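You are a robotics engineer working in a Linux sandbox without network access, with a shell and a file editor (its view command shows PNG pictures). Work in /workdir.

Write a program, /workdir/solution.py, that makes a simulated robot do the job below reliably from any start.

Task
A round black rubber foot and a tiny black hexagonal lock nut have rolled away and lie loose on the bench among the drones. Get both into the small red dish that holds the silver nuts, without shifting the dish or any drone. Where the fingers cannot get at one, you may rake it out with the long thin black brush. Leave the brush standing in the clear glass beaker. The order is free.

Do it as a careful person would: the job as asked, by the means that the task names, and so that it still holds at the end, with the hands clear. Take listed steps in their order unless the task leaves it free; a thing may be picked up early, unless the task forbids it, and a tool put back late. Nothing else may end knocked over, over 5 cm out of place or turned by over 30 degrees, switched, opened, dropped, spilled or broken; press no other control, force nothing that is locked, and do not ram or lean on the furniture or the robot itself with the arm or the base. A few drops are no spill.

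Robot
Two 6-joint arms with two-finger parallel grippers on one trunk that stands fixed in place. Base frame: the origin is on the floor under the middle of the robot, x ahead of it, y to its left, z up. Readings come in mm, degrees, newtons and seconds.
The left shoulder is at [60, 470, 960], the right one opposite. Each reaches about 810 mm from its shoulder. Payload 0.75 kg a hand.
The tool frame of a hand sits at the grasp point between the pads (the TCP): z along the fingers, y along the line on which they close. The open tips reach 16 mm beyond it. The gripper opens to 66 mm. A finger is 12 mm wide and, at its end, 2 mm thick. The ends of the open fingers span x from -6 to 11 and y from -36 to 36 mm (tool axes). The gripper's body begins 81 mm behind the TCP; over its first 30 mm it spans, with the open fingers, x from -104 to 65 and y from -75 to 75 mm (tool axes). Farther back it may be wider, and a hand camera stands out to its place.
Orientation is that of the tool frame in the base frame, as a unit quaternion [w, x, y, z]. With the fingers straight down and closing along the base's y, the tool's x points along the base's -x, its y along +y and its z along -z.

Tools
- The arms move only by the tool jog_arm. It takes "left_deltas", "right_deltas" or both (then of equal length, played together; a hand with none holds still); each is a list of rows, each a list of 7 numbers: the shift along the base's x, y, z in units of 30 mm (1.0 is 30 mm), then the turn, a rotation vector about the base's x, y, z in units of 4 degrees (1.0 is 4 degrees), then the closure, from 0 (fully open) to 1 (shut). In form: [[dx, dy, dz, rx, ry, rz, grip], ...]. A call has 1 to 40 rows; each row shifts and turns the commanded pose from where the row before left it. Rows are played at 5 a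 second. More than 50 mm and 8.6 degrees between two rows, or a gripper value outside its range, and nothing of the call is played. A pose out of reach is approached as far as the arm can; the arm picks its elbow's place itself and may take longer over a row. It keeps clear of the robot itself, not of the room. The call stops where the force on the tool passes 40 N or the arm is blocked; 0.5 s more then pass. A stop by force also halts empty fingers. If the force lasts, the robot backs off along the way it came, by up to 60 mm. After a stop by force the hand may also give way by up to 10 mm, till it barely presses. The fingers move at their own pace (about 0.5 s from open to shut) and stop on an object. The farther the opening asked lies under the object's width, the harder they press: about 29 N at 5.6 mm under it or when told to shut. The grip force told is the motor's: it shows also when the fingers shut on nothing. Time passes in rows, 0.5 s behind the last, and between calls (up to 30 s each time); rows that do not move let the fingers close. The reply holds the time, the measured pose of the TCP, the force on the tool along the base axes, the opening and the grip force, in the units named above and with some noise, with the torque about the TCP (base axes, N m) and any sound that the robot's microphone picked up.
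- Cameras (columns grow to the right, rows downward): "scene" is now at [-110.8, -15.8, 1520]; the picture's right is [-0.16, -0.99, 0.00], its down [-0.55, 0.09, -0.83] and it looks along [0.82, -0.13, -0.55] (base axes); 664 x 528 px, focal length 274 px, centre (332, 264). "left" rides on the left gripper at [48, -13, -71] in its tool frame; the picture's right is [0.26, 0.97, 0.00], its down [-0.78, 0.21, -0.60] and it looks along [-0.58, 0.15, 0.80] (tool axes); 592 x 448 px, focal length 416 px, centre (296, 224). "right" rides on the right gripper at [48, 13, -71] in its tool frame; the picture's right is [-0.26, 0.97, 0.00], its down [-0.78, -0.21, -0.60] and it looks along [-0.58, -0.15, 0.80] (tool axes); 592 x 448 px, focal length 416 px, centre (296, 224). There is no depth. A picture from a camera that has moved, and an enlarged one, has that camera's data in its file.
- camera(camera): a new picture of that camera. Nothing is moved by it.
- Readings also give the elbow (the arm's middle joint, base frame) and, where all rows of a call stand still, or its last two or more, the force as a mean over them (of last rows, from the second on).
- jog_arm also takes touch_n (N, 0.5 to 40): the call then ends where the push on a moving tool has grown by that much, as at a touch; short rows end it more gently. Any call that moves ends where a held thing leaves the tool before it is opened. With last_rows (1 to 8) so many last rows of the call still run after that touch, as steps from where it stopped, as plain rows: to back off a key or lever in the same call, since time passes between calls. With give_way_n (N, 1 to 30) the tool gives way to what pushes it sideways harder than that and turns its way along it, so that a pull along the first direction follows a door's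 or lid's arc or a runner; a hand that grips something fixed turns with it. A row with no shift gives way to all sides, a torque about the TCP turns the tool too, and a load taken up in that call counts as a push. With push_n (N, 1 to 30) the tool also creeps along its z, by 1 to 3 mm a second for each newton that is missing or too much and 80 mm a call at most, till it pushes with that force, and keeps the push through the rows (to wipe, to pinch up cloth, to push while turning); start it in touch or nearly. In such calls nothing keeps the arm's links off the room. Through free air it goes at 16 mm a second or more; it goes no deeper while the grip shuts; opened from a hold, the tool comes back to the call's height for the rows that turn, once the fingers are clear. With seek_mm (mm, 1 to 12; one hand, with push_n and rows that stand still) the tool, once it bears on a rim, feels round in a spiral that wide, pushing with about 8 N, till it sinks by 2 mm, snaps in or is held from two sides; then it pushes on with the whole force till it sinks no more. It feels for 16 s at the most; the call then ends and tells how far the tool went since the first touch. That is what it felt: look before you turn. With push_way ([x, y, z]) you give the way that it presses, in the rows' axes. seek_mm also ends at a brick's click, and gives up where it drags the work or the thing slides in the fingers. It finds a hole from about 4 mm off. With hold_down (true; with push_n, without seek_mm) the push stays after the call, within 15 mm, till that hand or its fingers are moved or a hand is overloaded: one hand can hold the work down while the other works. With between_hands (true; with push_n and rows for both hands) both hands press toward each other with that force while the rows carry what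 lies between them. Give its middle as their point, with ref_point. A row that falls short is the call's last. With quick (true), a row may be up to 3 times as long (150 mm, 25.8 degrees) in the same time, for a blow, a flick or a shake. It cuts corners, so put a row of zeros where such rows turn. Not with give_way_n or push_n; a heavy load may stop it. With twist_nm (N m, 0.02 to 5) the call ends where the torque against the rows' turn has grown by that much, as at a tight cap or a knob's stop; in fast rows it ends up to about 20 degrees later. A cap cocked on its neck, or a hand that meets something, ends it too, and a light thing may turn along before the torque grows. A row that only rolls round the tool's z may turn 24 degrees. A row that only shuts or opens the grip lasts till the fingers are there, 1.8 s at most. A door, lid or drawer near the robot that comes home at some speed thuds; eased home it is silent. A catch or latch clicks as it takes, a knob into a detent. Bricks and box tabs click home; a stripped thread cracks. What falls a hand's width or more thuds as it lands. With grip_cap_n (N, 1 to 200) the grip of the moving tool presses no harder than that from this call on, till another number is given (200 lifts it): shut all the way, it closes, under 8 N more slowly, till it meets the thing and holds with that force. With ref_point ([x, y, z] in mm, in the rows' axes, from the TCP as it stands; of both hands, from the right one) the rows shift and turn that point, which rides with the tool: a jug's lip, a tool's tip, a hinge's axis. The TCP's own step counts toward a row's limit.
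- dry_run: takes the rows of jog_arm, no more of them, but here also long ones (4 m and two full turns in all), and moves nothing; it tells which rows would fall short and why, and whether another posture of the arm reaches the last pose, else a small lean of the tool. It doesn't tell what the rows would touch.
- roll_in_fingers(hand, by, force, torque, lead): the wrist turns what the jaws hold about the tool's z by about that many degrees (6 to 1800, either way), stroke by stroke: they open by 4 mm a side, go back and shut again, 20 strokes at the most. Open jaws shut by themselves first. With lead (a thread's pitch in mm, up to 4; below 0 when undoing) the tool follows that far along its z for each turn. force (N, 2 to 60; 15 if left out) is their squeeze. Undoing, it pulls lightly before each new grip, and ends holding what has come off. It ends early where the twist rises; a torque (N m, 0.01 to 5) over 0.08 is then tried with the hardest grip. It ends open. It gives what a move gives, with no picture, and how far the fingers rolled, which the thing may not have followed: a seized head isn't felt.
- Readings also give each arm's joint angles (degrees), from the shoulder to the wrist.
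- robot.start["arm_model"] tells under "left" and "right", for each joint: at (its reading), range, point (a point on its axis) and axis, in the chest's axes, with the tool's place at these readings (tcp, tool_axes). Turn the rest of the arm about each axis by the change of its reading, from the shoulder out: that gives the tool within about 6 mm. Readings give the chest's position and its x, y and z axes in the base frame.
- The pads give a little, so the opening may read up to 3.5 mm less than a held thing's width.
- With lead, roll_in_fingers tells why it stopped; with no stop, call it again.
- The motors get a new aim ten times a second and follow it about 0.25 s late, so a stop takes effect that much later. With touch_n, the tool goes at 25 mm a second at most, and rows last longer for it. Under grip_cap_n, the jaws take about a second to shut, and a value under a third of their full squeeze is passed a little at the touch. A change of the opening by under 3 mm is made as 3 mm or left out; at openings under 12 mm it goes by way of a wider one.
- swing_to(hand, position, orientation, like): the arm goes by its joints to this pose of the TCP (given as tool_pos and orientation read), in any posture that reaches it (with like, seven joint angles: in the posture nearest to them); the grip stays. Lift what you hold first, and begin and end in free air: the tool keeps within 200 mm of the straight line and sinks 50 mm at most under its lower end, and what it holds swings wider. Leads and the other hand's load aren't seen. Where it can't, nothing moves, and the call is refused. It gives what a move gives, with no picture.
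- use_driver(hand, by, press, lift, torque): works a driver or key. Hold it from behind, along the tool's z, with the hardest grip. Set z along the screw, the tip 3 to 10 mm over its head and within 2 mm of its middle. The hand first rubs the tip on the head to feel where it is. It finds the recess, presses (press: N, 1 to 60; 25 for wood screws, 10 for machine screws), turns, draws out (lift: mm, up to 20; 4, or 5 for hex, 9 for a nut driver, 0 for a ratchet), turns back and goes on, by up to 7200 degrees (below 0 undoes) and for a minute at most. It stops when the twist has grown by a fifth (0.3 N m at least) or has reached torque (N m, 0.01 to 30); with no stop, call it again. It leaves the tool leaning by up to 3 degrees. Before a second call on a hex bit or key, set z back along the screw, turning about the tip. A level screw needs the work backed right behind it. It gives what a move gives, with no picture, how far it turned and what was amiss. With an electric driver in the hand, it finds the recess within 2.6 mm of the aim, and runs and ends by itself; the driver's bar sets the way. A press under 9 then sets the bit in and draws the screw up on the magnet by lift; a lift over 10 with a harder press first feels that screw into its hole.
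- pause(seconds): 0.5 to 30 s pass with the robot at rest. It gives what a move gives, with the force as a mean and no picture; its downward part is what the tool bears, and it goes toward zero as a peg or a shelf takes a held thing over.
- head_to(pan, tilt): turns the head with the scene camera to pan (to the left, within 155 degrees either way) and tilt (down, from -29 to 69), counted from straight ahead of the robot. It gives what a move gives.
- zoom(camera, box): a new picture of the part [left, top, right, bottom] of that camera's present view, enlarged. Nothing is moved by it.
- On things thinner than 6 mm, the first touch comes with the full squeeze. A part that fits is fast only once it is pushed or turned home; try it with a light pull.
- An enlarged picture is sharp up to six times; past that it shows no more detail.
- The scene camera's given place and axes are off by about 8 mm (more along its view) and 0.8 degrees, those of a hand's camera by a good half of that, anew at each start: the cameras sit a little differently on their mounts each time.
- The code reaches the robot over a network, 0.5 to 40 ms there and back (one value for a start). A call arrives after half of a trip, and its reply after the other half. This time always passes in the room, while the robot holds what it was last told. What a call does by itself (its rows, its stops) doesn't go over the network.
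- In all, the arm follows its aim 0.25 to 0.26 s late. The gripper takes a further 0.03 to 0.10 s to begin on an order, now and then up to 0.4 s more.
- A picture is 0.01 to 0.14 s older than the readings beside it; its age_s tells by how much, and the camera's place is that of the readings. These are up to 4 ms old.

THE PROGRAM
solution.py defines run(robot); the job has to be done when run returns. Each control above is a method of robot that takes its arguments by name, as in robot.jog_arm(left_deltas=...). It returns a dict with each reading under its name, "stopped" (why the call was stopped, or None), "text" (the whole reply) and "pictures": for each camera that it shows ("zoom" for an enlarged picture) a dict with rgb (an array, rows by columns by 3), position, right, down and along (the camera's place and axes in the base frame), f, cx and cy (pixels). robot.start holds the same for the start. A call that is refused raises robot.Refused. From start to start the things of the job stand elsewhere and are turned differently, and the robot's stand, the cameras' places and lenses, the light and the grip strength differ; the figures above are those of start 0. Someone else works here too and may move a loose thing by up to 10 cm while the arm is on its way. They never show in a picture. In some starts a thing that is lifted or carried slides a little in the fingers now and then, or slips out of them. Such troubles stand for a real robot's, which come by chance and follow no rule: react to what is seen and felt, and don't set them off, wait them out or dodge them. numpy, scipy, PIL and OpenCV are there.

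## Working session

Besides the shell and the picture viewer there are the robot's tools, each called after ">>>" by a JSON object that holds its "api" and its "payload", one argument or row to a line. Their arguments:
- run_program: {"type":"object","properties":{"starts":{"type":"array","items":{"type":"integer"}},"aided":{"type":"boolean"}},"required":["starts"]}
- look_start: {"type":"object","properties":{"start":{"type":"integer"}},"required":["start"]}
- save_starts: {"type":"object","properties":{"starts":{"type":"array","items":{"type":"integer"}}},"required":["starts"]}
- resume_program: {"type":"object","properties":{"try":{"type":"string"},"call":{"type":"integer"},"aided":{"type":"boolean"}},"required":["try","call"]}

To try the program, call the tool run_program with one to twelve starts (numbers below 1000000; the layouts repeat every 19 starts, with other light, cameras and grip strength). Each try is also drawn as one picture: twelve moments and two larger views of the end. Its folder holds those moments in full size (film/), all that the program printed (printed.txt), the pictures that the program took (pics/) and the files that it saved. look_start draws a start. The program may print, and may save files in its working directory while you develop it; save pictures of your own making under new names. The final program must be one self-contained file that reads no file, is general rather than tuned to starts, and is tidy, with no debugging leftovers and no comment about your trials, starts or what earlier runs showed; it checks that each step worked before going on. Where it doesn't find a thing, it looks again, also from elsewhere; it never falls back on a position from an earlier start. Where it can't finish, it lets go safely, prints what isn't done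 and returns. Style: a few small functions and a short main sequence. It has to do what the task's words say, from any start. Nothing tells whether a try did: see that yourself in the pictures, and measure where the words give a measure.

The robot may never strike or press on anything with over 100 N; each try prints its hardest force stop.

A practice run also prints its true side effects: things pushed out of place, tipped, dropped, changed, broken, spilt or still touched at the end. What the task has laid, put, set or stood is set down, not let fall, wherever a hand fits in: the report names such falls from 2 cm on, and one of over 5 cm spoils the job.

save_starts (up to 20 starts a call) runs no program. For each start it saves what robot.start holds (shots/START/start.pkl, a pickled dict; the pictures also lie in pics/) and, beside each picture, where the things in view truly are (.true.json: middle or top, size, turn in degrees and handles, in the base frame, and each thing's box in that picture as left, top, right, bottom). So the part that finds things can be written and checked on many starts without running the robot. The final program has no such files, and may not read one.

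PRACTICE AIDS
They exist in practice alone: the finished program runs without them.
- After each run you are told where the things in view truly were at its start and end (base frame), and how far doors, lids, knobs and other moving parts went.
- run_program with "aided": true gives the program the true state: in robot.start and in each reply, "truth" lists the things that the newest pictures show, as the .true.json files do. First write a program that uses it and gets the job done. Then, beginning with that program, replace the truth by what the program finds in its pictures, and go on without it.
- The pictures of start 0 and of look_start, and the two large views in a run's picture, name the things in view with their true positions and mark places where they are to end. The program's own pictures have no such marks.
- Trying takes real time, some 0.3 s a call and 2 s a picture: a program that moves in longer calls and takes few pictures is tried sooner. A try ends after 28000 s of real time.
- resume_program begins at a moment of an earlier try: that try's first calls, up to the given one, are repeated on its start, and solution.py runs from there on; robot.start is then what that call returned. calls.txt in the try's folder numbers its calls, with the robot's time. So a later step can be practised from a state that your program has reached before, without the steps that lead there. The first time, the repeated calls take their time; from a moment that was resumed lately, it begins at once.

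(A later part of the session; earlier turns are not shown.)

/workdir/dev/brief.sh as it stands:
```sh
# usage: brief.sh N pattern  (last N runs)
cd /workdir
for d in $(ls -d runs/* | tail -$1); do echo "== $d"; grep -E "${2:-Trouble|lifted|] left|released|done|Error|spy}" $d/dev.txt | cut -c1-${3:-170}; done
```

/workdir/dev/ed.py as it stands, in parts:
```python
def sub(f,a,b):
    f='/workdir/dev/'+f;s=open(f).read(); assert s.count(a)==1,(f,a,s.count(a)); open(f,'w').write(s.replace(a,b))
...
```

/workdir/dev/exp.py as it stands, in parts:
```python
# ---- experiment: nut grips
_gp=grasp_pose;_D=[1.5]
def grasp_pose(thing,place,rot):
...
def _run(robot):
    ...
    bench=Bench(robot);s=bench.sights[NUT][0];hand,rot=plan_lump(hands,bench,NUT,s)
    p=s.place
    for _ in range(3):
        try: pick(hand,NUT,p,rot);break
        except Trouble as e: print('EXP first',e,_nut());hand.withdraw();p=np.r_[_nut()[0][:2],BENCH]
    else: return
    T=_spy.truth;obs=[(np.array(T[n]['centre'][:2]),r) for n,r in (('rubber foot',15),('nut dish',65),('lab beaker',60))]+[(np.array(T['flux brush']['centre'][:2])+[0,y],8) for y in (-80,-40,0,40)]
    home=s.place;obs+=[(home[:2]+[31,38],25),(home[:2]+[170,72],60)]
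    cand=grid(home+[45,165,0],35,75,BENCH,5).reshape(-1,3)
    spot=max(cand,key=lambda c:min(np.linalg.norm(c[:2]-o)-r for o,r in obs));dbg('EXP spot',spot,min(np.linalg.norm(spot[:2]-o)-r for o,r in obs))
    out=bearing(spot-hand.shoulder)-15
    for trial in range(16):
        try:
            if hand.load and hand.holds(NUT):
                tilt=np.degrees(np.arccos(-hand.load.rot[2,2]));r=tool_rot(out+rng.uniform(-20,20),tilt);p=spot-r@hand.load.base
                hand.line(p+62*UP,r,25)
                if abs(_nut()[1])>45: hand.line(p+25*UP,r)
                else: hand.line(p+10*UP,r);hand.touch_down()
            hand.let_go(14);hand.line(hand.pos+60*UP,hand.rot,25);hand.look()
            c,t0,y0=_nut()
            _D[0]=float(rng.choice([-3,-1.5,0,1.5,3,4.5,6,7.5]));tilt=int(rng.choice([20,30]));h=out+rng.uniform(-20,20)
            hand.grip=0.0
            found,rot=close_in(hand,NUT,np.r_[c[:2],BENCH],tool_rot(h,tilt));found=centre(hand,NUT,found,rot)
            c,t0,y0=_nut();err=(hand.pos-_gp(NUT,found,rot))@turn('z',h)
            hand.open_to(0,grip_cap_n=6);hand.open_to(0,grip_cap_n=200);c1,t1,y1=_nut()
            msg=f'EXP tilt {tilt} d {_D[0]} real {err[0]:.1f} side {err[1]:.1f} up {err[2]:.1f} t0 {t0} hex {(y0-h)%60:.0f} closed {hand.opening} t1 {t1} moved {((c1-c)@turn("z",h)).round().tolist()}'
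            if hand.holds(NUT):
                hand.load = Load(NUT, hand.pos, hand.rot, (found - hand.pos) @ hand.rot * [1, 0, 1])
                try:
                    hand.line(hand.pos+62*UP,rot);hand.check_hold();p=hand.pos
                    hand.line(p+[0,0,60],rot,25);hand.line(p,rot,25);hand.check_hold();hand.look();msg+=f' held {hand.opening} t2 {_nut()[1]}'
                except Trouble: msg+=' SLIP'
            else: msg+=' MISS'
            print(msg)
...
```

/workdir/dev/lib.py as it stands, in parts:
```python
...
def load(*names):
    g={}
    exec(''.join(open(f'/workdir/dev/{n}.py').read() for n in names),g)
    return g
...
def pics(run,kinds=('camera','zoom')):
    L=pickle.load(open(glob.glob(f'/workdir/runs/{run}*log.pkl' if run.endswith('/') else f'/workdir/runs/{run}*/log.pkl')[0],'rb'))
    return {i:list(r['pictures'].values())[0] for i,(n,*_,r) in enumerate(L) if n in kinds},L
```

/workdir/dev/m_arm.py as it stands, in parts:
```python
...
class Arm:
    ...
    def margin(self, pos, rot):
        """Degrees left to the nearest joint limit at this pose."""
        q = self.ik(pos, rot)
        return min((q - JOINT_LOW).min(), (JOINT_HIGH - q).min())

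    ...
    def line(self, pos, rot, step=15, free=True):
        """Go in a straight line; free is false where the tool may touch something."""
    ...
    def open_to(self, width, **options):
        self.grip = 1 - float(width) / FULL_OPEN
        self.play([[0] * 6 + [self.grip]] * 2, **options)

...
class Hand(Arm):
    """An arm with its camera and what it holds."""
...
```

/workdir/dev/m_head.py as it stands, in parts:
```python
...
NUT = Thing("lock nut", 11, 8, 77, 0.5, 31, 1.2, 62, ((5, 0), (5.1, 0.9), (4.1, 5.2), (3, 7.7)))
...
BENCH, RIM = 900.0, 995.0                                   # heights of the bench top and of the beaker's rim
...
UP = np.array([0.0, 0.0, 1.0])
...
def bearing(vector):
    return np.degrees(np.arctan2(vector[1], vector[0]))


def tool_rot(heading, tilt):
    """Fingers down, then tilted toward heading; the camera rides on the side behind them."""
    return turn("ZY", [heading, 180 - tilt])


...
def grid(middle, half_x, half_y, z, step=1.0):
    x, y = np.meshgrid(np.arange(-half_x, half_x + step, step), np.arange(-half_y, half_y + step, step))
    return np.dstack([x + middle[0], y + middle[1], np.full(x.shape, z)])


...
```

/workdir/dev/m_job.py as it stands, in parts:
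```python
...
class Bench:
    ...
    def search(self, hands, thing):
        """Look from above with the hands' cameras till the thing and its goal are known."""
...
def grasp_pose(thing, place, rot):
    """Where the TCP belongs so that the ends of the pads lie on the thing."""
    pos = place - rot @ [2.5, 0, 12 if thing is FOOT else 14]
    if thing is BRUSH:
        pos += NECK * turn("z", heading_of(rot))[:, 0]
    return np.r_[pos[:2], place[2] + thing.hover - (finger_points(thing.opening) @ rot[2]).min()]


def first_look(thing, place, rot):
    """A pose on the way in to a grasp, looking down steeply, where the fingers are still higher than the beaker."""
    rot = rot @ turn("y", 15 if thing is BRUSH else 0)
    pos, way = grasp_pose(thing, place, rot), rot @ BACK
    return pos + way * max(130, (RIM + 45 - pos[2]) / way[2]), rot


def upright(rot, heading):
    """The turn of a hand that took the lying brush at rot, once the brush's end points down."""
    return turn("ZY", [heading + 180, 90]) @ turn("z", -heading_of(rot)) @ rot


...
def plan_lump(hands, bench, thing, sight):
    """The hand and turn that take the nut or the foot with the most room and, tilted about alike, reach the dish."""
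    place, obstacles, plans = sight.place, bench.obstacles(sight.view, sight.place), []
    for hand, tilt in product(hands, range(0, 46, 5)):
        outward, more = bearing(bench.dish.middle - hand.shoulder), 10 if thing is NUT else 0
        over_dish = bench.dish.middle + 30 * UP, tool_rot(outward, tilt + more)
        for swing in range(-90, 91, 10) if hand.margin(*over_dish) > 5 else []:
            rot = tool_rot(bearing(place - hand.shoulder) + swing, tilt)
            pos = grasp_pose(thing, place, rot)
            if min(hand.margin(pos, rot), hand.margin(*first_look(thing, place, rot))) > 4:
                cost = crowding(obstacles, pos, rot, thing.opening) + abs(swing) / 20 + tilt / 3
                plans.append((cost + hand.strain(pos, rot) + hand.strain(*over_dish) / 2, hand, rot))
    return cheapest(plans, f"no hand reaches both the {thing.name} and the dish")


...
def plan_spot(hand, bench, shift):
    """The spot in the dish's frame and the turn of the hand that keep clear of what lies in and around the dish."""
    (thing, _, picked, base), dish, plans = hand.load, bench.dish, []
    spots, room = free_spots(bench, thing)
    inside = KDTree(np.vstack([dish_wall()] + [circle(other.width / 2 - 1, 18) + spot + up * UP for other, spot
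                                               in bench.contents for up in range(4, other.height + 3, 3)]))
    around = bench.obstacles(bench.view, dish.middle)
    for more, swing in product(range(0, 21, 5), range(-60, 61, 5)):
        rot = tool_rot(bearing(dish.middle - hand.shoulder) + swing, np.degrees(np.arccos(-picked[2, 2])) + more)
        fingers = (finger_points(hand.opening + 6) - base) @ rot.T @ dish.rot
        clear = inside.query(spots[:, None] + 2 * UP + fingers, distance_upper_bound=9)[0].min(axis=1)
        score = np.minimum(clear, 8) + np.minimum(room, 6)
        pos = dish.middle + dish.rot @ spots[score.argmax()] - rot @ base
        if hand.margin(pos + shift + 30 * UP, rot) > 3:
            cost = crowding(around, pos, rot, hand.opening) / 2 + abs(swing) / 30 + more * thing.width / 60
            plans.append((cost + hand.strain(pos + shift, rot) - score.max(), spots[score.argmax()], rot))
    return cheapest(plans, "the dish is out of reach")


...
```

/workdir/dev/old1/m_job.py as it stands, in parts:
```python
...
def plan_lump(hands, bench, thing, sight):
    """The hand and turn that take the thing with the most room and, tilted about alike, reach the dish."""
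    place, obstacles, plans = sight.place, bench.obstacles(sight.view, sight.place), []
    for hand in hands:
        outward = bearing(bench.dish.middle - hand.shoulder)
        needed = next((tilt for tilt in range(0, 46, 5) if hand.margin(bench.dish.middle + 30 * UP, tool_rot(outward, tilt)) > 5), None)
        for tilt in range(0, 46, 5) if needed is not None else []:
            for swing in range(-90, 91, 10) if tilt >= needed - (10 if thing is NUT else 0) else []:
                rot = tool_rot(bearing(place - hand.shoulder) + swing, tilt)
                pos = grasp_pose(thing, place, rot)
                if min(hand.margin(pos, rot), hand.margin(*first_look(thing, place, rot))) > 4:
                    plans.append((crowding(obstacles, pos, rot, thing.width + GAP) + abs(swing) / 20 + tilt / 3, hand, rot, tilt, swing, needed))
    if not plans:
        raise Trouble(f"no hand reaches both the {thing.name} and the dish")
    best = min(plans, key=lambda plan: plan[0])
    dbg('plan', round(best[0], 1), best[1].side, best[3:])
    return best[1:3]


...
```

```bash
cd /workdir; sh dev/brief.sh 2 "EXP|Error|Traceback|Trouble" 170
```

```text
== runs/026_start24
EXP first the lock nut is no longer before the fingers (array([ 379., -254.,  904.]), 0, -35.0)
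[48 60] EXP spot [ 465.9 -109.9  900. ] 73.84331034521254
EXP tilt 20 d 1.5 real 1.8 side 0.4 up 0.0 t0 0 hex 60 closed 8.4 t1 0 moved [0.0, 0.0, 0.0] held 8.4 t2 2
EXP tilt 20 d 7.5 real 7.4 side 0.4 up 0.8 t0 0 hex 1 closed 8.6 t1 0 moved [0.0, 0.0, 0.0] held 8.6 t2 0
EXP tilt 20 d 6.0 real 7.7 side -0.3 up -0.2 t0 0 hex 44 closed 8.6 t1 1 moved [-1.0, -1.0, 0.0] held 8.6 t2 1
EXP tilt 20 d -3.0 real -2.2 side 0.3 up 0.4 t0 0 hex 34 closed 8.6 t1 0 moved [-1.0, -0.0, 0.0] held 8.4 t2 0
EXP trouble stopped in row 4 (right hand): the held thing left the tool; the commanded pose is now the measured one
EXP tilt 20 d 0.0 real -0.1 side 0.3 up 1.3 t0 98 hex 44 closed 10.3 t1 100 moved [1.0, -0.0, 1.0] held 10.3 t2 100
EXP tilt 20 d 3.0 real 2.5 side -0.2 up 1.9 t0 180 hex 24 closed 9.8 t1 179 moved [-1.0, -2.0, 0.0] held 9.8 t2 180
EXP tilt 20 d -1.5 real -0.0 side 0.7 up 0.9 t0 180 hex 45 closed 8.6 t1 178 moved [-1.0, 1.0, 0.0] held 8.6 t2 178
EXP tilt 30 d 0.0 real 0.3 side -1.6 up 0.1 t0 180 hex 8 closed 8.6 t1 180 moved [1.0, -2.0, 0.0] held 8.6 t2 177
EXP tilt 20 d -1.5 real -1.8 side 0.9 up 0.0 t0 180 hex 47 closed 9.6 t1 177 moved [1.0, -2.0, 0.0] held 9.6 t2 178
EXP tilt 30 d 6.0 real 6.1 side -0.8 up 0.5 t0 180 hex 18 closed 9.6 t1 180 moved [-1.0, -2.0, 0.0] held 8.6 t2 178
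EXP tilt 30 d -1.5 real -0.9 side -0.8 up -0.1 t0 180 hex 5 closed 8.9 t1 180 moved [-0.0, -2.0, 0.0] held 8.9 t2 177
EXP tilt 30 d 1.5 real 1.0 side 0.6 up 0.0 t0 180 hex 49 closed 8.9 t1 179 moved [1.0, 2.0, 0.0] held 8.9 t2 179
EXP tilt 20 d 7.5 real 7.1 side 0.6 up -0.7 t0 180 hex 24 closed 0.0 t1 180 moved [-8.0, -6.0, 0.0] MISS
EXP tilt 20 d -1.5 real -0.9 side 0.2 up -0.3 t0 180 hex 29 closed 9.8 t1 180 moved [-0.0, -3.0, 0.0] held 8.9 t2 173
EXP tilt 30 d 6.0 real 5.5 side -0.7 up -0.9 t0 180 hex 29 closed 9.8 t1 180 moved [0.0, -1.0, 0.0] held 9.8 t2 180
== runs/026_start31
[34 38] EXP spot [ 416.5 -154.9  900. ] 80.47700826193855
EXP tilt 20 d 1.5 real 0.7 side -1.1 up -1.0 t0 0 hex 58 closed 8.7 t1 1 moved [-0.0, 1.0, 0.0] held 8.4 t2 4
EXP tilt 20 d 3.0 real 3.4 side -0.7 up -0.4 t0 0 hex 54 closed 8.4 t1 1 moved [1.0, -1.0, 0.0] held 8.4 t2 2
EXP tilt 20 d 0.0 real 1.0 side -1.0 up -0.9 t0 0 hex 27 closed 8.1 t1 6 moved [2.0, 0.0, 0.0] held 8.1 t2 5
EXP tilt 20 d 0.0 real 0.7 side -0.1 up -0.9 t0 0 hex 41 closed 7.5 t1 3 moved [1.0, -1.0, 0.0] held 7.5 t2 3
EXP tilt 30 d 7.5 real 7.3 side 0.4 up -0.9 t0 0 hex 57 closed 7.8 t1 0 moved [-0.0, 1.0, 0.0] held 7.8 t2 1
EXP tilt 30 d -1.5 real -1.7 side -0.8 up -0.7 t0 0 hex 3 closed 0.0 t1 0 moved [12.0, -5.0, 0.0] MISS
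EXP tilt 30 d 4.5 real 4.0 side -0.5 up -0.2 t0 0 hex 53 closed 7.5 t1 2 moved [1.0, 2.0, 0.0] SLIP
EXP tilt 30 d 1.5 real 1.3 side -1.5 up 0.3 t0 0 hex 6 closed 6.7 t1 0 moved [2.0, -1.0, 0.0] SLIP
EXP tilt 30 d 1.5 real 2.0 side 1.2 up -0.5 t0 0 hex 52 closed 7.5 t1 3 moved [-0.0, 4.0, 0.0] SLIP
EXP tilt 20 d 6.0 real 5.8 side 1.1 up 0.4 t0 0 hex 15 closed 8.4 t1 1 moved [-0.0, 1.0, 0.0] held 8.4 t2 1
EXP tilt 30 d 3.0 real 1.5 side 0.5 up 0.1 t0 0 hex 18 closed 7.2 t1 2 moved [3.0, 1.0, 0.0] SLIP
EXP tilt 20 d 0.0 real -1.0 side 0.3 up 0.2 t0 0 hex 50 closed 7.5 t1 2 moved [1.0, 1.0, 0.0] held 7.5 t2 2
EXP tilt 30 d -1.5 real -1.7 side -1.8 up -0.3 t0 0 hex 15 closed 0.0 t1 0 moved [5.0, -0.0, 0.0] MISS
EXP tilt 20 d 1.5 real 1.6 side 0.3 up 0.1 t0 0 hex 58 closed 8.1 t1 1 moved [1.0, 1.0, 0.0] held 8.1 t2 2
EXP tilt 20 d 0.0 real -0.8 side -0.7 up -0.2 t0 0 hex 14 closed 7.8 t1 0 moved [0.0, 1.0, 0.0] held 7.8 t2 1
EXP tilt 30 d -1.5 real -2.2 side 1.4 up -0.8 t0 0 hex 1 closed 0.0 t1 0 moved [6.0, 0.0, 0.0] MISS
```

```bash
cd /workdir; grep -E "touch|EXP tilt" runs/026_start31/dev.txt | awk '/touch/{t=$4} /EXP/{printf "%s:%s ", $3, t}'; echo; grep -E "touch|EXP tilt" runs/026_start24/dev.txt | awk '/touch/{t=$4} /EXP/{printf "%s:%s ", $3, t}'; cd dev; cat > e.py <<'E'
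from ed import *
sub('exp.py','_D=[1.5]','_D=[4.5]')
sub('exp.py','[-3,-1.5,0,1.5,3,4.5,6,7.5]','[0,2,4,6,8,10,12]')
sub('exp.py','rng.choice([20,30])','rng.choice([20,30,30])')
sub('exp.py','hand.line(p+25*UP,r)','hand.line(p+45*UP,r)')
E
python e.py; cd ..; cat dev/m_head.py dev/m_see.py dev/m_arm.py dev/m_job.py dev/spy.py dev/exp.py > solution.py; python - <<'E'
import sys;sys.path.insert(0,'/workdir/dev')
from lib import *
globals().update(load('m_head','m_see','m_arm','m_job'))
P,L=pics('026_start24/')
class R: start=L[0][2]
h=Hand(R,'right')
for p in [360,-213],[360,-313],[410,-213],[410,-263],[460,-313],[330,-260]:
    p=np.r_[p,900.]
    print(p,[(sw,next((t for t in range(0,50) if min(h.margin(grasp_pose(NUT,p,r:=tool_rot(bearing(p-h.shoulder)+sw,t)),r),h.margin(*first_look(NUT,p,r)))>4),None),next((t for t in range(0,50) if h.margin(grasp_pose(NUT,p,r:=tool_rot(bearing(p-h.shoulder)+sw,t)),r)>4),None)) for sw in (0,-30,-50,-60,-70,-80)])
E
grep -h "plan lock" runs/02[1-4]*/dev.txt | awk '{print $9,$11}' | sort | uniq -c | tr '\n' ';'
```

```text
20:904.6 20:904.8 20:902.3 20:904.3 30:904.6 30:901.3 30:903.4 30:902.1 30:905.0 20:903.2 30:903.5 20:904.3 30:901.8 20:904.3 20:902.8 30:905.7 
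20:901.3 20:900.8 20:900.5 20:900.4 20:900.8 20:901.0 20:901.3 30:902.8 20:900.4 30:900.6 30:901.0 30:902.1 20:901.2 20:901.5 30:900.4 [ 360. -213.  900.] [(0, 0, 0), (-30, 0, 0), (-50, 0, 0), (-60, 0, 0), (-70, 0, 0), (-80, 0, 0)]
[ 360. -313.  900.] [(0, 0, 0), (-30, 0, 0), (-50, 0, 0), (-60, 0, 0), (-70, 0, 0), (-80, 0, 0)]
[ 410. -213.  900.] [(0, 0, 0), (-30, 0, 0), (-50, 0, 0), (-60, 0, 0), (-70, 0, 0), (-80, 0, 0)]
[ 410. -263.  900.] [(0, 0, 0), (-30, 0, 0), (-50, 0, 0), (-60, 0, 0), (-70, 0, 0), (-80, 0, 0)]
[ 460. -313.  900.] [(0, 0, 0), (-30, 0, 0), (-50, 0, 0), (-60, 0, 0), (-70, 0, 0), (-80, 0, 0)]
[ 330. -260.  900.] [(0, 0, 0), (-30, 0, 0), (-50, 0, 0), (-60, 0, 0), (-70, 0, 0), (-80, 0, 0)]
      4 0 -90;      1 10 -70;      1 10 -80;      2 15 -70;      1 15 0;      1 20 -10;      1 20 -40;      1 20 -50;      4 20 -70;      2 20 -80;      1 20 -90;      2 20 0;      6 25 -70;      1 25 -80;      3 25 -90;      2 30 -70;      2 5 -80;
```

>>> {"api": "run_program", "payload": {
  "starts": [31,22,12,17,27,30],
  "aided": true
}}

```text
start 31: the program ran to its end; ended at 617 s after 520 calls; force stops 0; side effects: none; picture: runs/027_start31/film.png
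truly, at the start (base frame, mm): rubber foot middle [335.0, -207.0, 911.0], turned 144.0 degrees; nut dish middle [444.0, -12.0, 911.0], turned -164.0 degrees; lock nut middle [360.0, -313.0, 904.0], turned -70.0 degrees; flux brush middle [347.0, 52.0, 906.0], turned -90.0 degrees; lab beaker middle [442.0, 178.0, 947.0], turned -59.0 degrees; propeller nut middle [391.0, -275.0, 938.0], turned -90.0 degrees; long-range drone motor middle [391.0, -275.0, 920.0], turned to 0.0 degrees (shut 0.0, open 360.0); calibration key middle [605.0, 563.0, 945.0], slid to -0.0 (shut 0.0, open 2.0); propeller middle [531.0, -241.0, 904.0], turned 157.0 degrees; pitch stick middle [653.0, 571.0, 969.0], turned to 0.0 degrees (shut 0.0, open 24.0); scout drone motor middle [695.0, 359.0, 1059.0], turned to -0.0 degrees (shut 0.0, open 360.0); long-range drone middle [484.0, -405.0, 945.0], turned -94.0 degrees; propeller nut middle [590.0, -286.0, 938.0], turned -90.0 degrees; roll gimbal middle [653.0, 571.0, 936.0], turned to -0.0 degrees (shut 0.0, open 24.0); throttle stick middle [640.0, 659.0, 966.0], turned to -24.0 degrees (shut -24.0, open 24.0); long-range drone motor middle [590.0, -286.0, 920.0], turned to 0.0 degrees (shut 0.0, open 360.0)
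truly, at the end (base frame, mm): rubber foot middle [335.0, -207.0, 911.0], turned 144.0 degrees; nut dish middle [444.0, -12.0, 911.0], turned -164.0 degrees; flux brush middle [347.0, 52.0, 906.0], turned -90.0 degrees; lab beaker middle [442.0, 178.0, 947.0], turned -59.0 degrees; cargo drone tracking ball middle [361.0, -609.0, 1109.0], turned 178.0 degrees; cargo drone tracking ball middle [361.0, -593.0, 1076.0], turned 178.0 degrees; screw-on propeller middle [323.0, -525.0, 1000.0], turned -90.0 degrees; cargo drone motor middle [329.0, -536.0, 987.0], turned to -0.0 degrees (shut 0.0, open 360.0); propeller nut middle [361.0, -518.0, 938.0], turned -90.0 degrees; long-range drone motor middle [361.0, -518.0, 920.0], turned to 0.0 degrees (shut 0.0, open 360.0); propeller nut middle [391.0, -275.0, 938.0], turned -90.0 degrees; long-range drone motor middle [391.0, -275.0, 920.0], turned to 0.0 degrees (shut 0.0, open 360.0); screw-on propeller middle [535.0, -532.0, 1000.0], turned -90.0 degrees; long-range drone middle [484.0, -405.0, 945.0], turned -94.0 degrees; cargo drone motor middle [541.0, -543.0, 987.0], turned to -0.0 degrees (shut 0.0, open 360.0); cargo drone middle [439.0, -678.0, 1000.0], turned 178.0 degrees
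truly, parts that move: long-range drone motor turns from 0 (shut) to 360 (open) degrees: 0 at the start, 0 to 0 on the way, 0 at the end; calibration key slides from 0 (shut) to 2 (open) mm: -0 at the start, -0 to -0 on the way, -0 at the end; pitch stick turns from 0 (shut) to 24 (open) degrees: 0 at the start, 0 to 0 on the way, 0 at the end; scout drone motor turns from 0 (shut) to 360 (open) degrees: -0 at the start, -0 to -0 on the way, -0 at the end; roll gimbal turns from 0 (shut) to 24 (open) degrees: -0 at the start, -0 to -0 on the way, -0 at the end; throttle stick turns from -24 (shut) to 24 (open) degrees: -24 at the start, -24 to -24 on the way, -24 at the end; long-range drone motor turns from 0 (shut) to 360 (open) degrees: 0 at the start, 0 to 0 on the way, 0 at the end; cargo drone motor turns from 0 (shut) to 360 (open) degrees: -0 at the start, -0 to -0 on the way, -0 at the end

start 22: the program ran to its end; ended at 112 s after 83 calls; force stops 0; side effects: none; picture: runs/027_start22/film.png
truly, at the start (base frame, mm): rubber foot middle [320.0, 4.0, 911.0], turned 52.0 degrees; nut dish middle [449.0, 69.0, 911.0], turned -46.0 degrees; flux brush middle [347.0, 152.0, 906.0], turned -90.0 degrees; lab beaker middle [434.0, 396.0, 947.0], turned -10.0 degrees; cargo drone tracking ball middle [362.0, -509.0, 1109.0], turned 178.0 degrees; cargo drone tracking ball middle [361.0, -493.0, 1076.0], turned 178.0 degrees; screw-on propeller middle [323.0, -425.0, 1000.0], turned -90.0 degrees; cargo drone motor middle [329.0, -436.0, 987.0], turned to -0.0 degrees (shut 0.0, open 360.0); propeller nut middle [362.0, -418.0, 938.0], turned -90.0 degrees; cargo drone middle [439.0, -578.0, 1000.0], turned 178.0 degrees; long-range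 drone motor middle [362.0, -418.0, 920.0], turned to 0.0 degrees (shut 0.0, open 360.0); screw-on propeller middle [535.0, -432.0, 1000.0], turned -90.0 degrees; screw-on propeller middle [310.0, -720.0, 1000.0], turned -90.0 degrees; cargo drone motor middle [541.0, -443.0, 987.0], turned to -0.0 degrees (shut 0.0, open 360.0); cargo drone tracking ball middle [567.0, -536.0, 1000.0], turned 178.0 degrees; propeller nut middle [552.0, -436.0, 938.0], turned -90.0 degrees
truly, at the end (base frame, mm): rubber foot middle [320.0, 4.0, 911.0], turned 52.0 degrees; nut dish middle [449.0, 69.0, 911.0], turned -46.0 degrees; flux brush middle [347.0, 152.0, 906.0], turned -90.0 degrees; lab beaker middle [434.0, 396.0, 947.0], turned -10.0 degrees; cargo drone tracking ball middle [362.0, -509.0, 1109.0], turned 178.0 degrees; cargo drone tracking ball middle [361.0, -493.0, 1076.0], turned 178.0 degrees; screw-on propeller middle [323.0, -425.0, 1000.0], turned -90.0 degrees; cargo drone motor middle [329.0, -436.0, 987.0], turned to -0.0 degrees (shut 0.0, open 360.0); long-range drone motor middle [362.0, -418.0, 920.0], turned to 0.0 degrees (shut 0.0, open 360.0); cargo drone middle [439.0, -578.0, 1000.0], turned 178.0 degrees; screw-on propeller middle [535.0, -432.0, 1000.0], turned -90.0 degrees; screw-on propeller middle [310.0, -720.0, 1000.0], turned -90.0 degrees; cargo drone motor middle [541.0, -443.0, 987.0], turned to -0.0 degrees (shut 0.0, open 360.0); cargo drone motor middle [320.0, -713.0, 987.0], turned to -0.0 degrees (shut 0.0, open 360.0); cargo drone tracking ball middle [567.0, -536.0, 1000.0], turned 178.0 degrees; long-range drone middle [485.0, -305.0, 945.0], turned -94.0 degrees
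truly, parts that move: cargo drone motor turns from 0 (shut) to 360 (open) degrees: -0 at the start, -0 to -0 on the way, -0 at the end; long-range drone motor turns from 0 (shut) to 360 (open) degrees: 0 at the start, 0 to 0 on the way, 0 at the end; cargo drone motor turns from 0 (shut) to 360 (open) degrees: -0 at the start, -0 to -0 on the way, -0 at the end; cargo drone motor turns from 0 (shut) to 360 (open) degrees: -0 at the start, -0 to -0 on the way, -0 at the end; cargo drone motor turns from 0 (shut) to 360 (open) degrees: -0 at the start, -0 to -0 on the way, -0 at the end; long-range drone motor turns from 0 (shut) to 360 (open) degrees: 0 at the start, 0 to 0 on the way, 0 at the end; long-range drone motor turns from 0 (shut) to 360 (open) degrees: 0 at the start, 0 to 0 on the way, 0 at the end; long-range drone motor turns from 0 (shut) to 360 (open) degrees: 0 at the start, 0 to 0 on the way, 0 at the end

start 12: the program ran to its end; ended at 673 s after 554 calls; force stops 0; side effects: none; picture: runs/027_start12/film.png
truly, at the start (base frame, mm): rubber foot middle [335.0, -207.0, 911.0], turned 145.0 degrees; nut dish middle [444.0, -12.0, 911.0], turned -164.0 degrees; lock nut middle [360.0, -313.0, 904.0], turned -70.0 degrees; flux brush middle [347.0, 52.0, 906.0], turned -90.0 degrees; lab beaker middle [442.0, 179.0, 947.0], turned -58.0 degrees; propeller nut middle [391.0, -275.0, 938.0], turned -90.0 degrees; long-range drone motor middle [391.0, -275.0, 920.0], turned to 0.0 degrees (shut 0.0, open 360.0); calibration key middle [605.0, 563.0, 945.0], slid to -0.0 (shut 0.0, open 2.0); propeller middle [532.0, -241.0, 904.0], turned 157.0 degrees; pitch stick middle [653.0, 571.0, 969.0], turned to 0.0 degrees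 (shut 0.0, open 24.0); scout drone motor middle [695.0, 359.0, 1059.0], turned to -0.0 degrees (shut 0.0, open 360.0); long-range drone middle [485.0, -405.0, 945.0], turned -94.0 degrees; propeller nut middle [590.0, -286.0, 938.0], turned -90.0 degrees; roll gimbal middle [653.0, 571.0, 936.0], turned to -0.0 degrees (shut 0.0, open 24.0); throttle stick middle [640.0, 659.0, 966.0], turned to -24.0 degrees (shut -24.0, open 24.0); long-range drone motor middle [590.0, -286.0, 920.0], turned to 0.0 degrees (shut 0.0, open 360.0)
truly, at the end (base frame, mm): rubber foot middle [335.0, -207.0, 911.0], turned 145.0 degrees; nut dish middle [444.0, -12.0, 911.0], turned -164.0 degrees; flux brush middle [347.0, 52.0, 906.0], turned -90.0 degrees; lab beaker middle [442.0, 179.0, 947.0], turned -58.0 degrees; cargo drone tracking ball middle [362.0, -609.0, 1109.0], turned 178.0 degrees; cargo drone tracking ball middle [361.0, -593.0, 1076.0], turned 178.0 degrees; screw-on propeller middle [323.0, -525.0, 1000.0], turned -90.0 degrees; cargo drone motor middle [329.0, -536.0, 987.0], turned to -0.0 degrees (shut 0.0, open 360.0); long-range drone motor middle [362.0, -518.0, 920.0], turned to 0.0 degrees (shut 0.0, open 360.0); long-range drone motor middle [391.0, -275.0, 920.0], turned to 0.0 degrees (shut 0.0, open 360.0); screw-on propeller middle [535.0, -532.0, 1000.0], turned -90.0 degrees; long-range drone middle [485.0, -405.0, 945.0], turned -94.0 degrees; cargo drone motor middle [541.0, -543.0, 987.0], turned to -0.0 degrees (shut 0.0, open 360.0); cargo drone middle [439.0, -678.0, 1000.0], turned 178.0 degrees; propeller nut middle [552.0, -536.0, 938.0], turned -90.0 degrees; cargo drone tracking ball middle [567.0, -636.0, 1000.0], turned 178.0 degrees
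truly, parts that move: long-range drone motor turns from 0 (shut) to 360 (open) degrees: 0 at the start, 0 to 0 on the way, 0 at the end; calibration key slides from 0 (shut) to 2 (open) mm: -0 at the start, -0 to -0 on the way, -0 at the end; pitch stick turns from 0 (shut) to 24 (open) degrees: 0 at the start, 0 to 0 on the way, 0 at the end; scout drone motor turns from 0 (shut) to 360 (open) degrees: -0 at the start, -0 to -0 on the way, -0 at the end; roll gimbal turns from 0 (shut) to 24 (open) degrees: -0 at the start, -0 to -0 on the way, -0 at the end; throttle stick turns from -24 (shut) to 24 (open) degrees: -24 at the start, -24 to -24 on the way, -24 at the end; long-range drone motor turns from 0 (shut) to 360 (open) degrees: 0 at the start, 0 to 0 on the way, 0 at the end; cargo drone motor turns from 0 (shut) to 360 (open) degrees: -0 at the start, -0 to -0 on the way, -0 at the end

start 17: the program ran to its end; ended at 628 s after 537 calls; force stops 0; side effects: none; picture: runs/027_start17/film.png
truly, at the start (base frame, mm): rubber foot middle [324.0, -52.0, 911.0], turned 154.0 degrees; nut dish middle [447.0, 22.0, 911.0], turned 159.0 degrees; flux brush middle [347.0, 102.0, 906.0], turned -90.0 degrees; lab beaker middle [398.0, 318.0, 947.0], turned -74.0 degrees; cargo drone tracking ball middle [361.0, -543.0, 1076.0], turned 178.0 degrees; screw-on propeller middle [323.0, -475.0, 1000.0], turned -90.0 degrees; cargo drone motor middle [329.0, -486.0, 987.0], turned to -0.0 degrees (shut 0.0, open 360.0); propeller nut middle [362.0, -468.0, 938.0], turned -90.0 degrees; long-range drone motor middle [362.0, -468.0, 920.0], turned to 0.0 degrees (shut 0.0, open 360.0); cargo drone middle [439.0, -628.0, 1000.0],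 turned 178.0 degrees; screw-on propeller middle [535.0, -482.0, 1000.0], turned -90.0 degrees; cargo drone motor middle [541.0, -493.0, 987.0], turned to -0.0 degrees (shut 0.0, open 360.0); long-range drone middle [485.0, -355.0, 945.0], turned -94.0 degrees; cargo drone tracking ball middle [567.0, -586.0, 1000.0], turned 178.0 degrees; propeller nut middle [552.0, -486.0, 938.0], turned -90.0 degrees; spare nut middle [432.0, 41.0, 906.0], turned 165.0 degrees
truly, at the end (base frame, mm): rubber foot middle [324.0, -52.0, 911.0], turned 154.0 degrees; nut dish middle [447.0, 22.0, 911.0], turned 159.0 degrees; flux brush middle [347.0, 102.0, 906.0], turned -90.0 degrees; lab beaker middle [398.0, 318.0, 947.0], turned -74.0 degrees; cargo drone tracking ball middle [362.0, -559.0, 1109.0], turned 178.0 degrees; cargo drone tracking ball middle [361.0, -543.0, 1076.0], turned 178.0 degrees; screw-on propeller middle [323.0, -475.0, 1000.0], turned -90.0 degrees; cargo drone motor middle [329.0, -486.0, 987.0], turned to -0.0 degrees (shut 0.0, open 360.0); propeller nut middle [362.0, -468.0, 938.0], turned -90.0 degrees; long-range drone motor middle [362.0, -468.0, 920.0], turned to 0.0 degrees (shut 0.0, open 360.0); cargo drone middle [439.0, -628.0, 1000.0], turned 178.0 degrees; screw-on propeller middle [535.0, -482.0, 1000.0], turned -90.0 degrees; cargo drone motor middle [541.0, -493.0, 987.0], turned to -0.0 degrees (shut 0.0, open 360.0); long-range drone middle [485.0, -355.0, 945.0], turned -94.0 degrees; long-range drone motor middle [391.0, -225.0, 920.0], turned to 0.0 degrees (shut 0.0, open 360.0); screw-on propeller middle [310.0, -770.0, 1000.0], turned -90.0 degrees
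truly, parts that move: cargo drone motor turns from 0 (shut) to 360 (open) degrees: -0 at the start, -0 to -0 on the way, -0 at the end; long-range drone motor turns from 0 (shut) to 360 (open) degrees: 0 at the start, 0 to 0 on the way, 0 at the end; cargo drone motor turns from 0 (shut) to 360 (open) degrees: -0 at the start, -0 to -0 on the way, -0 at the end; long-range drone motor turns from 0 (shut) to 360 (open) degrees: 0 at the start, 0 to 0 on the way, 0 at the end; long-range drone motor turns from 0 (shut) to 360 (open) degrees: 0 at the start, 0 to 0 on the way, 0 at the end; long-range drone motor turns from 0 (shut) to 360 (open) degrees: 0 at the start, 0 to 0 on the way, 0 at the end; cargo drone motor turns from 0 (shut) to 360 (open) degrees: -0 at the start, -0 to -0 on the way, -0 at the end; long-range drone motor turns from 0 (shut) to 360 (open) degrees: 0 at the start, 0 to 0 on the way, 0 at the end

start 27: the program ran to its end; ended at 712 s after 605 calls; force stops 0; side effects: none; picture: runs/027_start27/film.png
truly, at the start (base frame, mm): rubber foot middle [462.0, -156.0, 911.0], turned -162.0 degrees; nut dish middle [506.0, -3.0, 911.0], turned 67.0 degrees; lock nut middle [410.0, -263.0, 904.0], turned -70.0 degrees; flux brush middle [397.0, 102.0, 906.0], turned -90.0 degrees; lab beaker middle [480.0, 129.0, 947.0], turned 83.0 degrees; propeller nut middle [441.0, -225.0, 938.0], turned -90.0 degrees; long-range drone motor middle [441.0, -225.0, 920.0], turned to 0.0 degrees (shut 0.0, open 360.0); spare nut middle [483.0, -17.0, 906.0], turned 82.0 degrees; spare nut middle [491.0, 4.0, 906.0], turned 116.0 degrees; spare nut middle [510.0, -36.0, 906.0], turned 86.0 degrees; spare nut middle [522.0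, -12.0, 906.0], turned 90.0 degrees; spare nut middle [526.0, 11.0, 906.0], turned 73.0 degrees; screw-on propeller middle [373.0, -475.0, 1000.0], turned -90.0 degrees; cargo drone motor middle [379.0, -486.0, 987.0], turned to -0.0 degrees (shut 0.0, open 360.0); long-range drone middle [534.0, -355.0, 945.0], turned -94.0 degrees; propeller middle [581.0, -191.0, 904.0], turned 157.0 degrees
truly, at the end (base frame, mm): rubber foot middle [462.0, -156.0, 911.0], turned -162.0 degrees; nut dish middle [506.0, -3.0, 911.0], turned 67.0 degrees; flux brush middle [397.0, 102.0, 906.0], turned -90.0 degrees; lab beaker middle [480.0, 129.0, 947.0], turned 83.0 degrees; cargo drone tracking ball middle [411.0, -543.0, 1076.0], turned 178.0 degrees; screw-on propeller middle [373.0, -475.0, 1000.0], turned -90.0 degrees; cargo drone motor middle [379.0, -486.0, 987.0], turned to -0.0 degrees (shut 0.0, open 360.0); propeller nut middle [411.0, -468.0, 938.0], turned -90.0 degrees; long-range drone motor middle [411.0, -468.0, 920.0], turned to 0.0 degrees (shut 0.0, open 360.0); cargo drone middle [489.0, -628.0, 1000.0], turned 178.0 degrees; propeller nut middle [441.0, -225.0, 938.0], turned -90.0 degrees; screw-on propeller middle [585.0, -482.0, 1000.0], turned -90.0 degrees; long-range drone motor middle [441.0, -225.0, 920.0], turned to 0.0 degrees (shut 0.0, open 360.0); cargo drone motor middle [591.0, -493.0, 987.0], turned to -0.0 degrees (shut 0.0, open 360.0); long-range drone middle [534.0, -355.0, 945.0], turned -94.0 degrees; screw-on propeller middle [360.0, -770.0, 1000.0], turned -90.0 degrees
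truly, parts that move: long-range drone motor turns from 0 (shut) to 360 (open) degrees: 0 at the start, 0 to 0 on the way, 0 at the end; cargo drone motor turns from 0 (shut) to 360 (open) degrees: -0 at the start, -0 to -0 on the way, -0 at the end; cargo drone motor turns from 0 (shut) to 360 (open) degrees: -0 at the start, -0 to -0 on the way, -0 at the end; long-range drone motor turns from 0 (shut) to 360 (open) degrees: 0 at the start, 0 to 0 on the way, 0 at the end; cargo drone motor turns from 0 (shut) to 360 (open) degrees: -0 at the start, -0 to -0 on the way, -0 at the end; long-range drone motor turns from 0 (shut) to 360 (open) degrees: 0 at the start, 0 to 0 on the way, 0 at the end; cargo drone motor turns from 0 (shut) to 360 (open) degrees: -0 at the start, -0 to -0 on the way, -0 at the end; long-range drone motor turns from 0 (shut) to 360 (open) degrees: 0 at the start, 0 to 0 on the way, 0 at the end

start 30: the program ran to its end; ended at 338 s after 284 calls; force stops 0; side effects: stray nut on the floor; picture: runs/027_start30/film.png
truly, at the start (base frame, mm): rubber foot middle [487.0, -222.0, 911.0], turned 115.0 degrees; nut dish middle [558.0, -79.0, 911.0], turned 19.0 degrees; lock nut middle [460.0, -313.0, 904.0], turned -70.0 degrees; flux brush middle [447.0, 52.0, 906.0], turned -90.0 degrees; lab beaker middle [614.0, 229.0, 947.0], turned -164.0 degrees; propeller nut middle [491.0, -275.0, 938.0], turned -90.0 degrees; long-range drone motor middle [491.0, -275.0, 920.0], turned to 0.0 degrees (shut 0.0, open 360.0); spare nut middle [537.0, -104.0, 906.0], turned 38.0 degrees; spare nut middle [532.0, -72.0, 906.0], turned 35.0 degrees; spare nut middle [553.0, -63.0, 906.0], turned 68.0 degrees; spare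 nut middle [562.0, -97.0, 906.0], turned 43.0 degrees; spare nut middle [576.0, -58.0, 906.0], turned 55.0 degrees; spare nut middle [582.0, -84.0, 906.0], turned 26.0 degrees
truly, at the end (base frame, mm): rubber foot middle [488.0, -222.0, 911.0], turned 114.0 degrees; nut dish middle [558.0, -79.0, 911.0], turned 19.0 degrees; flux brush middle [447.0, 52.0, 906.0], turned -90.0 degrees; lab beaker middle [614.0, 229.0, 947.0], turned -164.0 degrees; cargo drone tracking ball middle [461.0, -609.0, 1109.0], turned 178.0 degrees; cargo drone tracking ball middle [461.0, -593.0, 1076.0], turned 178.0 degrees; screw-on propeller middle [423.0, -525.0, 1000.0], turned -90.0 degrees; cargo drone motor middle [429.0, -536.0, 987.0], turned to -0.0 degrees (shut 0.0, open 360.0); propeller nut middle [461.0, -518.0, 938.0], turned -90.0 degrees; long-range drone motor middle [461.0, -518.0, 920.0], turned to 0.0 degrees (shut 0.0, open 360.0); propeller nut middle [491.0, -275.0, 938.0], turned -90.0 degrees; long-range drone motor middle [491.0, -275.0, 920.0], turned to 0.0 degrees (shut 0.0, open 360.0); long-range drone middle [584.0, -405.0, 945.0], turned -94.0 degrees; cargo drone middle [539.0, -678.0, 1000.0], turned 178.0 degrees
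truly, parts that move: long-range drone motor turns from 0 (shut) to 360 (open) degrees: 0 at the start, 0 to 0 on the way, 0 at the end; cargo drone motor turns from 0 (shut) to 360 (open) degrees: -0 at the start, -0 to -0 on the way, -0 at the end; long-range drone motor turns from 0 (shut) to 360 (open) degrees: 0 at the start, 0 to 0 on the way, 0 at the end; long-range drone motor turns from 0 (shut) to 360 (open) degrees: 0 at the start, 0 to 0 on the way, 0 at the end; long-range drone motor turns from 0 (shut) to 360 (open) degrees: 0 at the start, 0 to 0 on the way, 0 at the end
```

```bash
cd /workdir; cat > dev/t21.py <<'E'
import glob,re,sys
for f in sorted(glob.glob(f'/workdir/runs/{sys.argv[1]}*/dev.txt')):
    R=[];print('==',f.split('/')[3])
    for l in open(f):
        if m:=re.search(r'EXP tilt (\d+) d \S+ real (\S+) side (\S+) up (\S+) t0 (\d+) hex (\d+) closed (\S+) t1 (\d+) moved \[(.*?),.*?\] (\w+)',l):
            R.append((int(m[1]),float(m[2]),f"{m[2]}{'' if int(m[5])<30 else 's' if int(m[5])<150 else 'u'}/z{m[4]}:{m[7]}{'' if m[10]=='held' else ' '+m[10]}"+(f' mv{m[9]}' if abs(float(m[9]))>1 else '')))
        elif re.search('EXP (first|trouble)|Error',l): print(l[:100].strip())
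    for t in sorted({r[0] for r in R}): print(t,' | '.join(r[2] for r in sorted(R) if r[0]==t))
E
python dev/t21.py 027
```

```text
== 027_start12
EXP first the lock nut is no longer before the fingers (array([ 318., -250.,  904.]), 0, -104.0)
EXP trouble stopped in row 2 (right hand): the held thing left the tool; the commanded pose is now t
20 -1.3s/z0.3:8.5 | 1.0s/z-0.5:7.1 mv4.0 | 2.7/z-0.5:8.8 SLIP | 5.1/z-0.4:8.5 | 6.3/z0.1:8.2 mv2.0 | 12.7s/z-0.3:0.0 MISS
30 1.4/z-0.2:0.0 MISS mv8.0 | 6.7s/z-0.5:7.5 | 8.5s/z-0.6:6.8 mv-5.0 | 9.1/z0.1:7.8 SLIP mv-2.0 | 9.4/z-0.2:8.2 SLIP | 9.4/z-0.2:8.8 | 10.6/z0.0:8.8 | 10.9s/z-0.8:6.5 SLIP | 11.8/z0.1:0.0 MISS mv-6.0
== 027_start17
EXP trouble stopped in row 11 (right hand): the held thing left the tool; the commanded pose is now
EXP trouble stopped in row 1 (right hand): the held thing left the tool; the commanded pose is now t
EXP trouble stopped in row 2 (right hand): the held thing left the tool; the commanded pose is now t
20 0.2/z-0.6:8.2 SLIP | 3.7s/z-0.3:9.6 | 6.2/z-0.2:8.4 | 7.1/z0.2:8.5 | 7.2/z0.3:8.7 | 8.7/z-0.3:0.0 MISS mv-54.0 | 9.6/z0.1:0.0 MISS mv-6.0
30 2.6/z-0.9:7.3 SLIP mv5.0 | 3.2/z-0.2:7.5 SLIP mv5.0 | 5.5/z-0.3:9.1 | 5.8/z-0.1:8.6 | 5.8s/z-0.4:9.8 | 9.5/z0.2:8.8
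== 027_start22
EXP first the lock nut is no longer before the fingers (array([ 330., -263.,  904.]), 0, -75.0)
EXP first stopped in row 3 (right hand): the held thing left the tool; the commanded pose is now the
EXP first stopped in row 3 (right hand): the held thing left the tool; the commanded pose is now the
== 027_start27
20 7.1/z0.4:8.4 | 7.4s/z-0.6:6.9 mv-5.0
30 -0.6/z-1.2:7.1 SLIP | 0.5s/z0.3:7.3 | 0.9s/z0.1:8.6 mv-2.0 | 1.6/z-0.5:7.6 SLIP | 2.8/z0.1:7.1 mv3.0 | 3.9/z0.3:7.8 | 4.4/z-0.2:8.8 SLIP | 4.5/z-0.6:8.6 | 5.2s/z-0.2:11.1 | 7.8/z0.2:8.8 | 8.0/z-0.9:8.4 | 10.3/z-1.2:8.2 mv-2.0 | 11.0/z-1.0:0.0 MISS mv-14.0 | 11.4/z0.1:8.4
== 027_start30
EXP first the lock nut is no longer before the fingers (array([ 430., -233.,  904.]), 0, -89.0)
EXP trouble stopped in row 13 (right hand): the held thing left the tool; the commanded pose is now
EXP trouble the right arm cannot reach there
EXP trouble the right arm cannot reach there
EXP trouble the right arm cannot reach there
EXP trouble the right arm cannot reach there
EXP trouble the right arm cannot reach there
EXP trouble the right arm cannot reach there
EXP trouble the right arm cannot reach there
EXP trouble the right arm cannot reach there
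20 1.1/z0.3:8.4 SLIP | 8.8/z-1.1:8.4 mv-2.0
30 1.3s/z-0.4:9.9 | 2.8/z-0.1:7.5 SLIP | 5.9/z-0.1:9.0 SLIP | 9.3s/z1.1:7.5 | 11.3u/z-0.7:0.0 MISS mv-824.0
== 027_start31
20 1.5/z0.3:8.1 | 3.1/z-0.3:8.7 SLIP | 7.2/z0.2:8.4 | 8.8/z-0.2:8.4 | 11.4/z-0.8:0.0 MISS mv-7.0
30 -1.7/z-1.0:0.0 MISS mv4.0 | -0.6/z-0.5:0.0 MISS mv5.0 | 0.5/z-0.0:0.3 MISS mv14.0 | 0.7/z0.5:7.0 SLIP | 1.3/z-0.1:0.0 MISS mv9.0 | 2.8/z0.2:7.8 SLIP | 4.5/z-0.5:8.4 SLIP | 5.9/z0.2:9.0 SLIP | 6.0/z0.2:8.4 SLIP | 6.8/z0.2:9.0 | 8.1/z0.2:9.0
```

```bash
cd /workdir/dev; cat > e.py <<'E'
from ed import *
sub('m_job.py','''    """The hand and turn that take the nut or the foot with the most room and, tilted about alike, reach the dish."""''','''    """The hand and turn that take the nut or the foot steeply and with room, and reach the dish; the foot upright."""''')
sub('m_job.py','''        outward, more = bearing(bench.dish.middle - hand.shoulder), 10 if thing is NUT else 0
        over_dish = bench.dish.middle + 30 * UP, tool_rot(outward, tilt + more)
''','''        outward = bearing(bench.dish.middle - hand.shoulder)
        over_dish = bench.dish.middle + 30 * UP, tool_rot(outward, 45 if thing is NUT else tilt)
''')
sub('m_job.py','product(range(0, 21, 5), range(-60, 61, 5))','product(range(0, 46 if thing is NUT else 21, 5), range(-60, 61, 5))')
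sub('exp.py','_D=[4.5]','_D=[0]')
sub('exp.py',"_D[0]=float(rng.choice([0,2,4,6,8,10,12]));tilt=int(rng.choice([20,30,30]))","tilt=int(rng.choice([0,0,10]));_D[0]=float(rng.choice([-4,-2,0,0,2,4]))+tilt/7;cap=int(rng.choice([10,200]))")
sub('exp.py',"hand.open_to(0,grip_cap_n=200);c1","hand.open_to(0,grip_cap_n=cap);c1")
sub('exp.py',"msg=f'EXP tilt {tilt} d","msg=f'EXP tilt {tilt*1000+cap} d")
sub('exp.py',"cand=grid(home+[45,165,0],35,75,BENCH,5)","cand=grid(home+[45,145,0],35,55,BENCH,5)")
sub('exp.py',"hand.line(p+45*UP,r)","hand.line(p+30*UP,r)")
E
python e.py; cd ..; cat dev/m_head.py dev/m_see.py dev/m_arm.py dev/m_job.py dev/spy.py dev/exp.py > solution.py; python -c "import solution"
```

```text
(no output)
```

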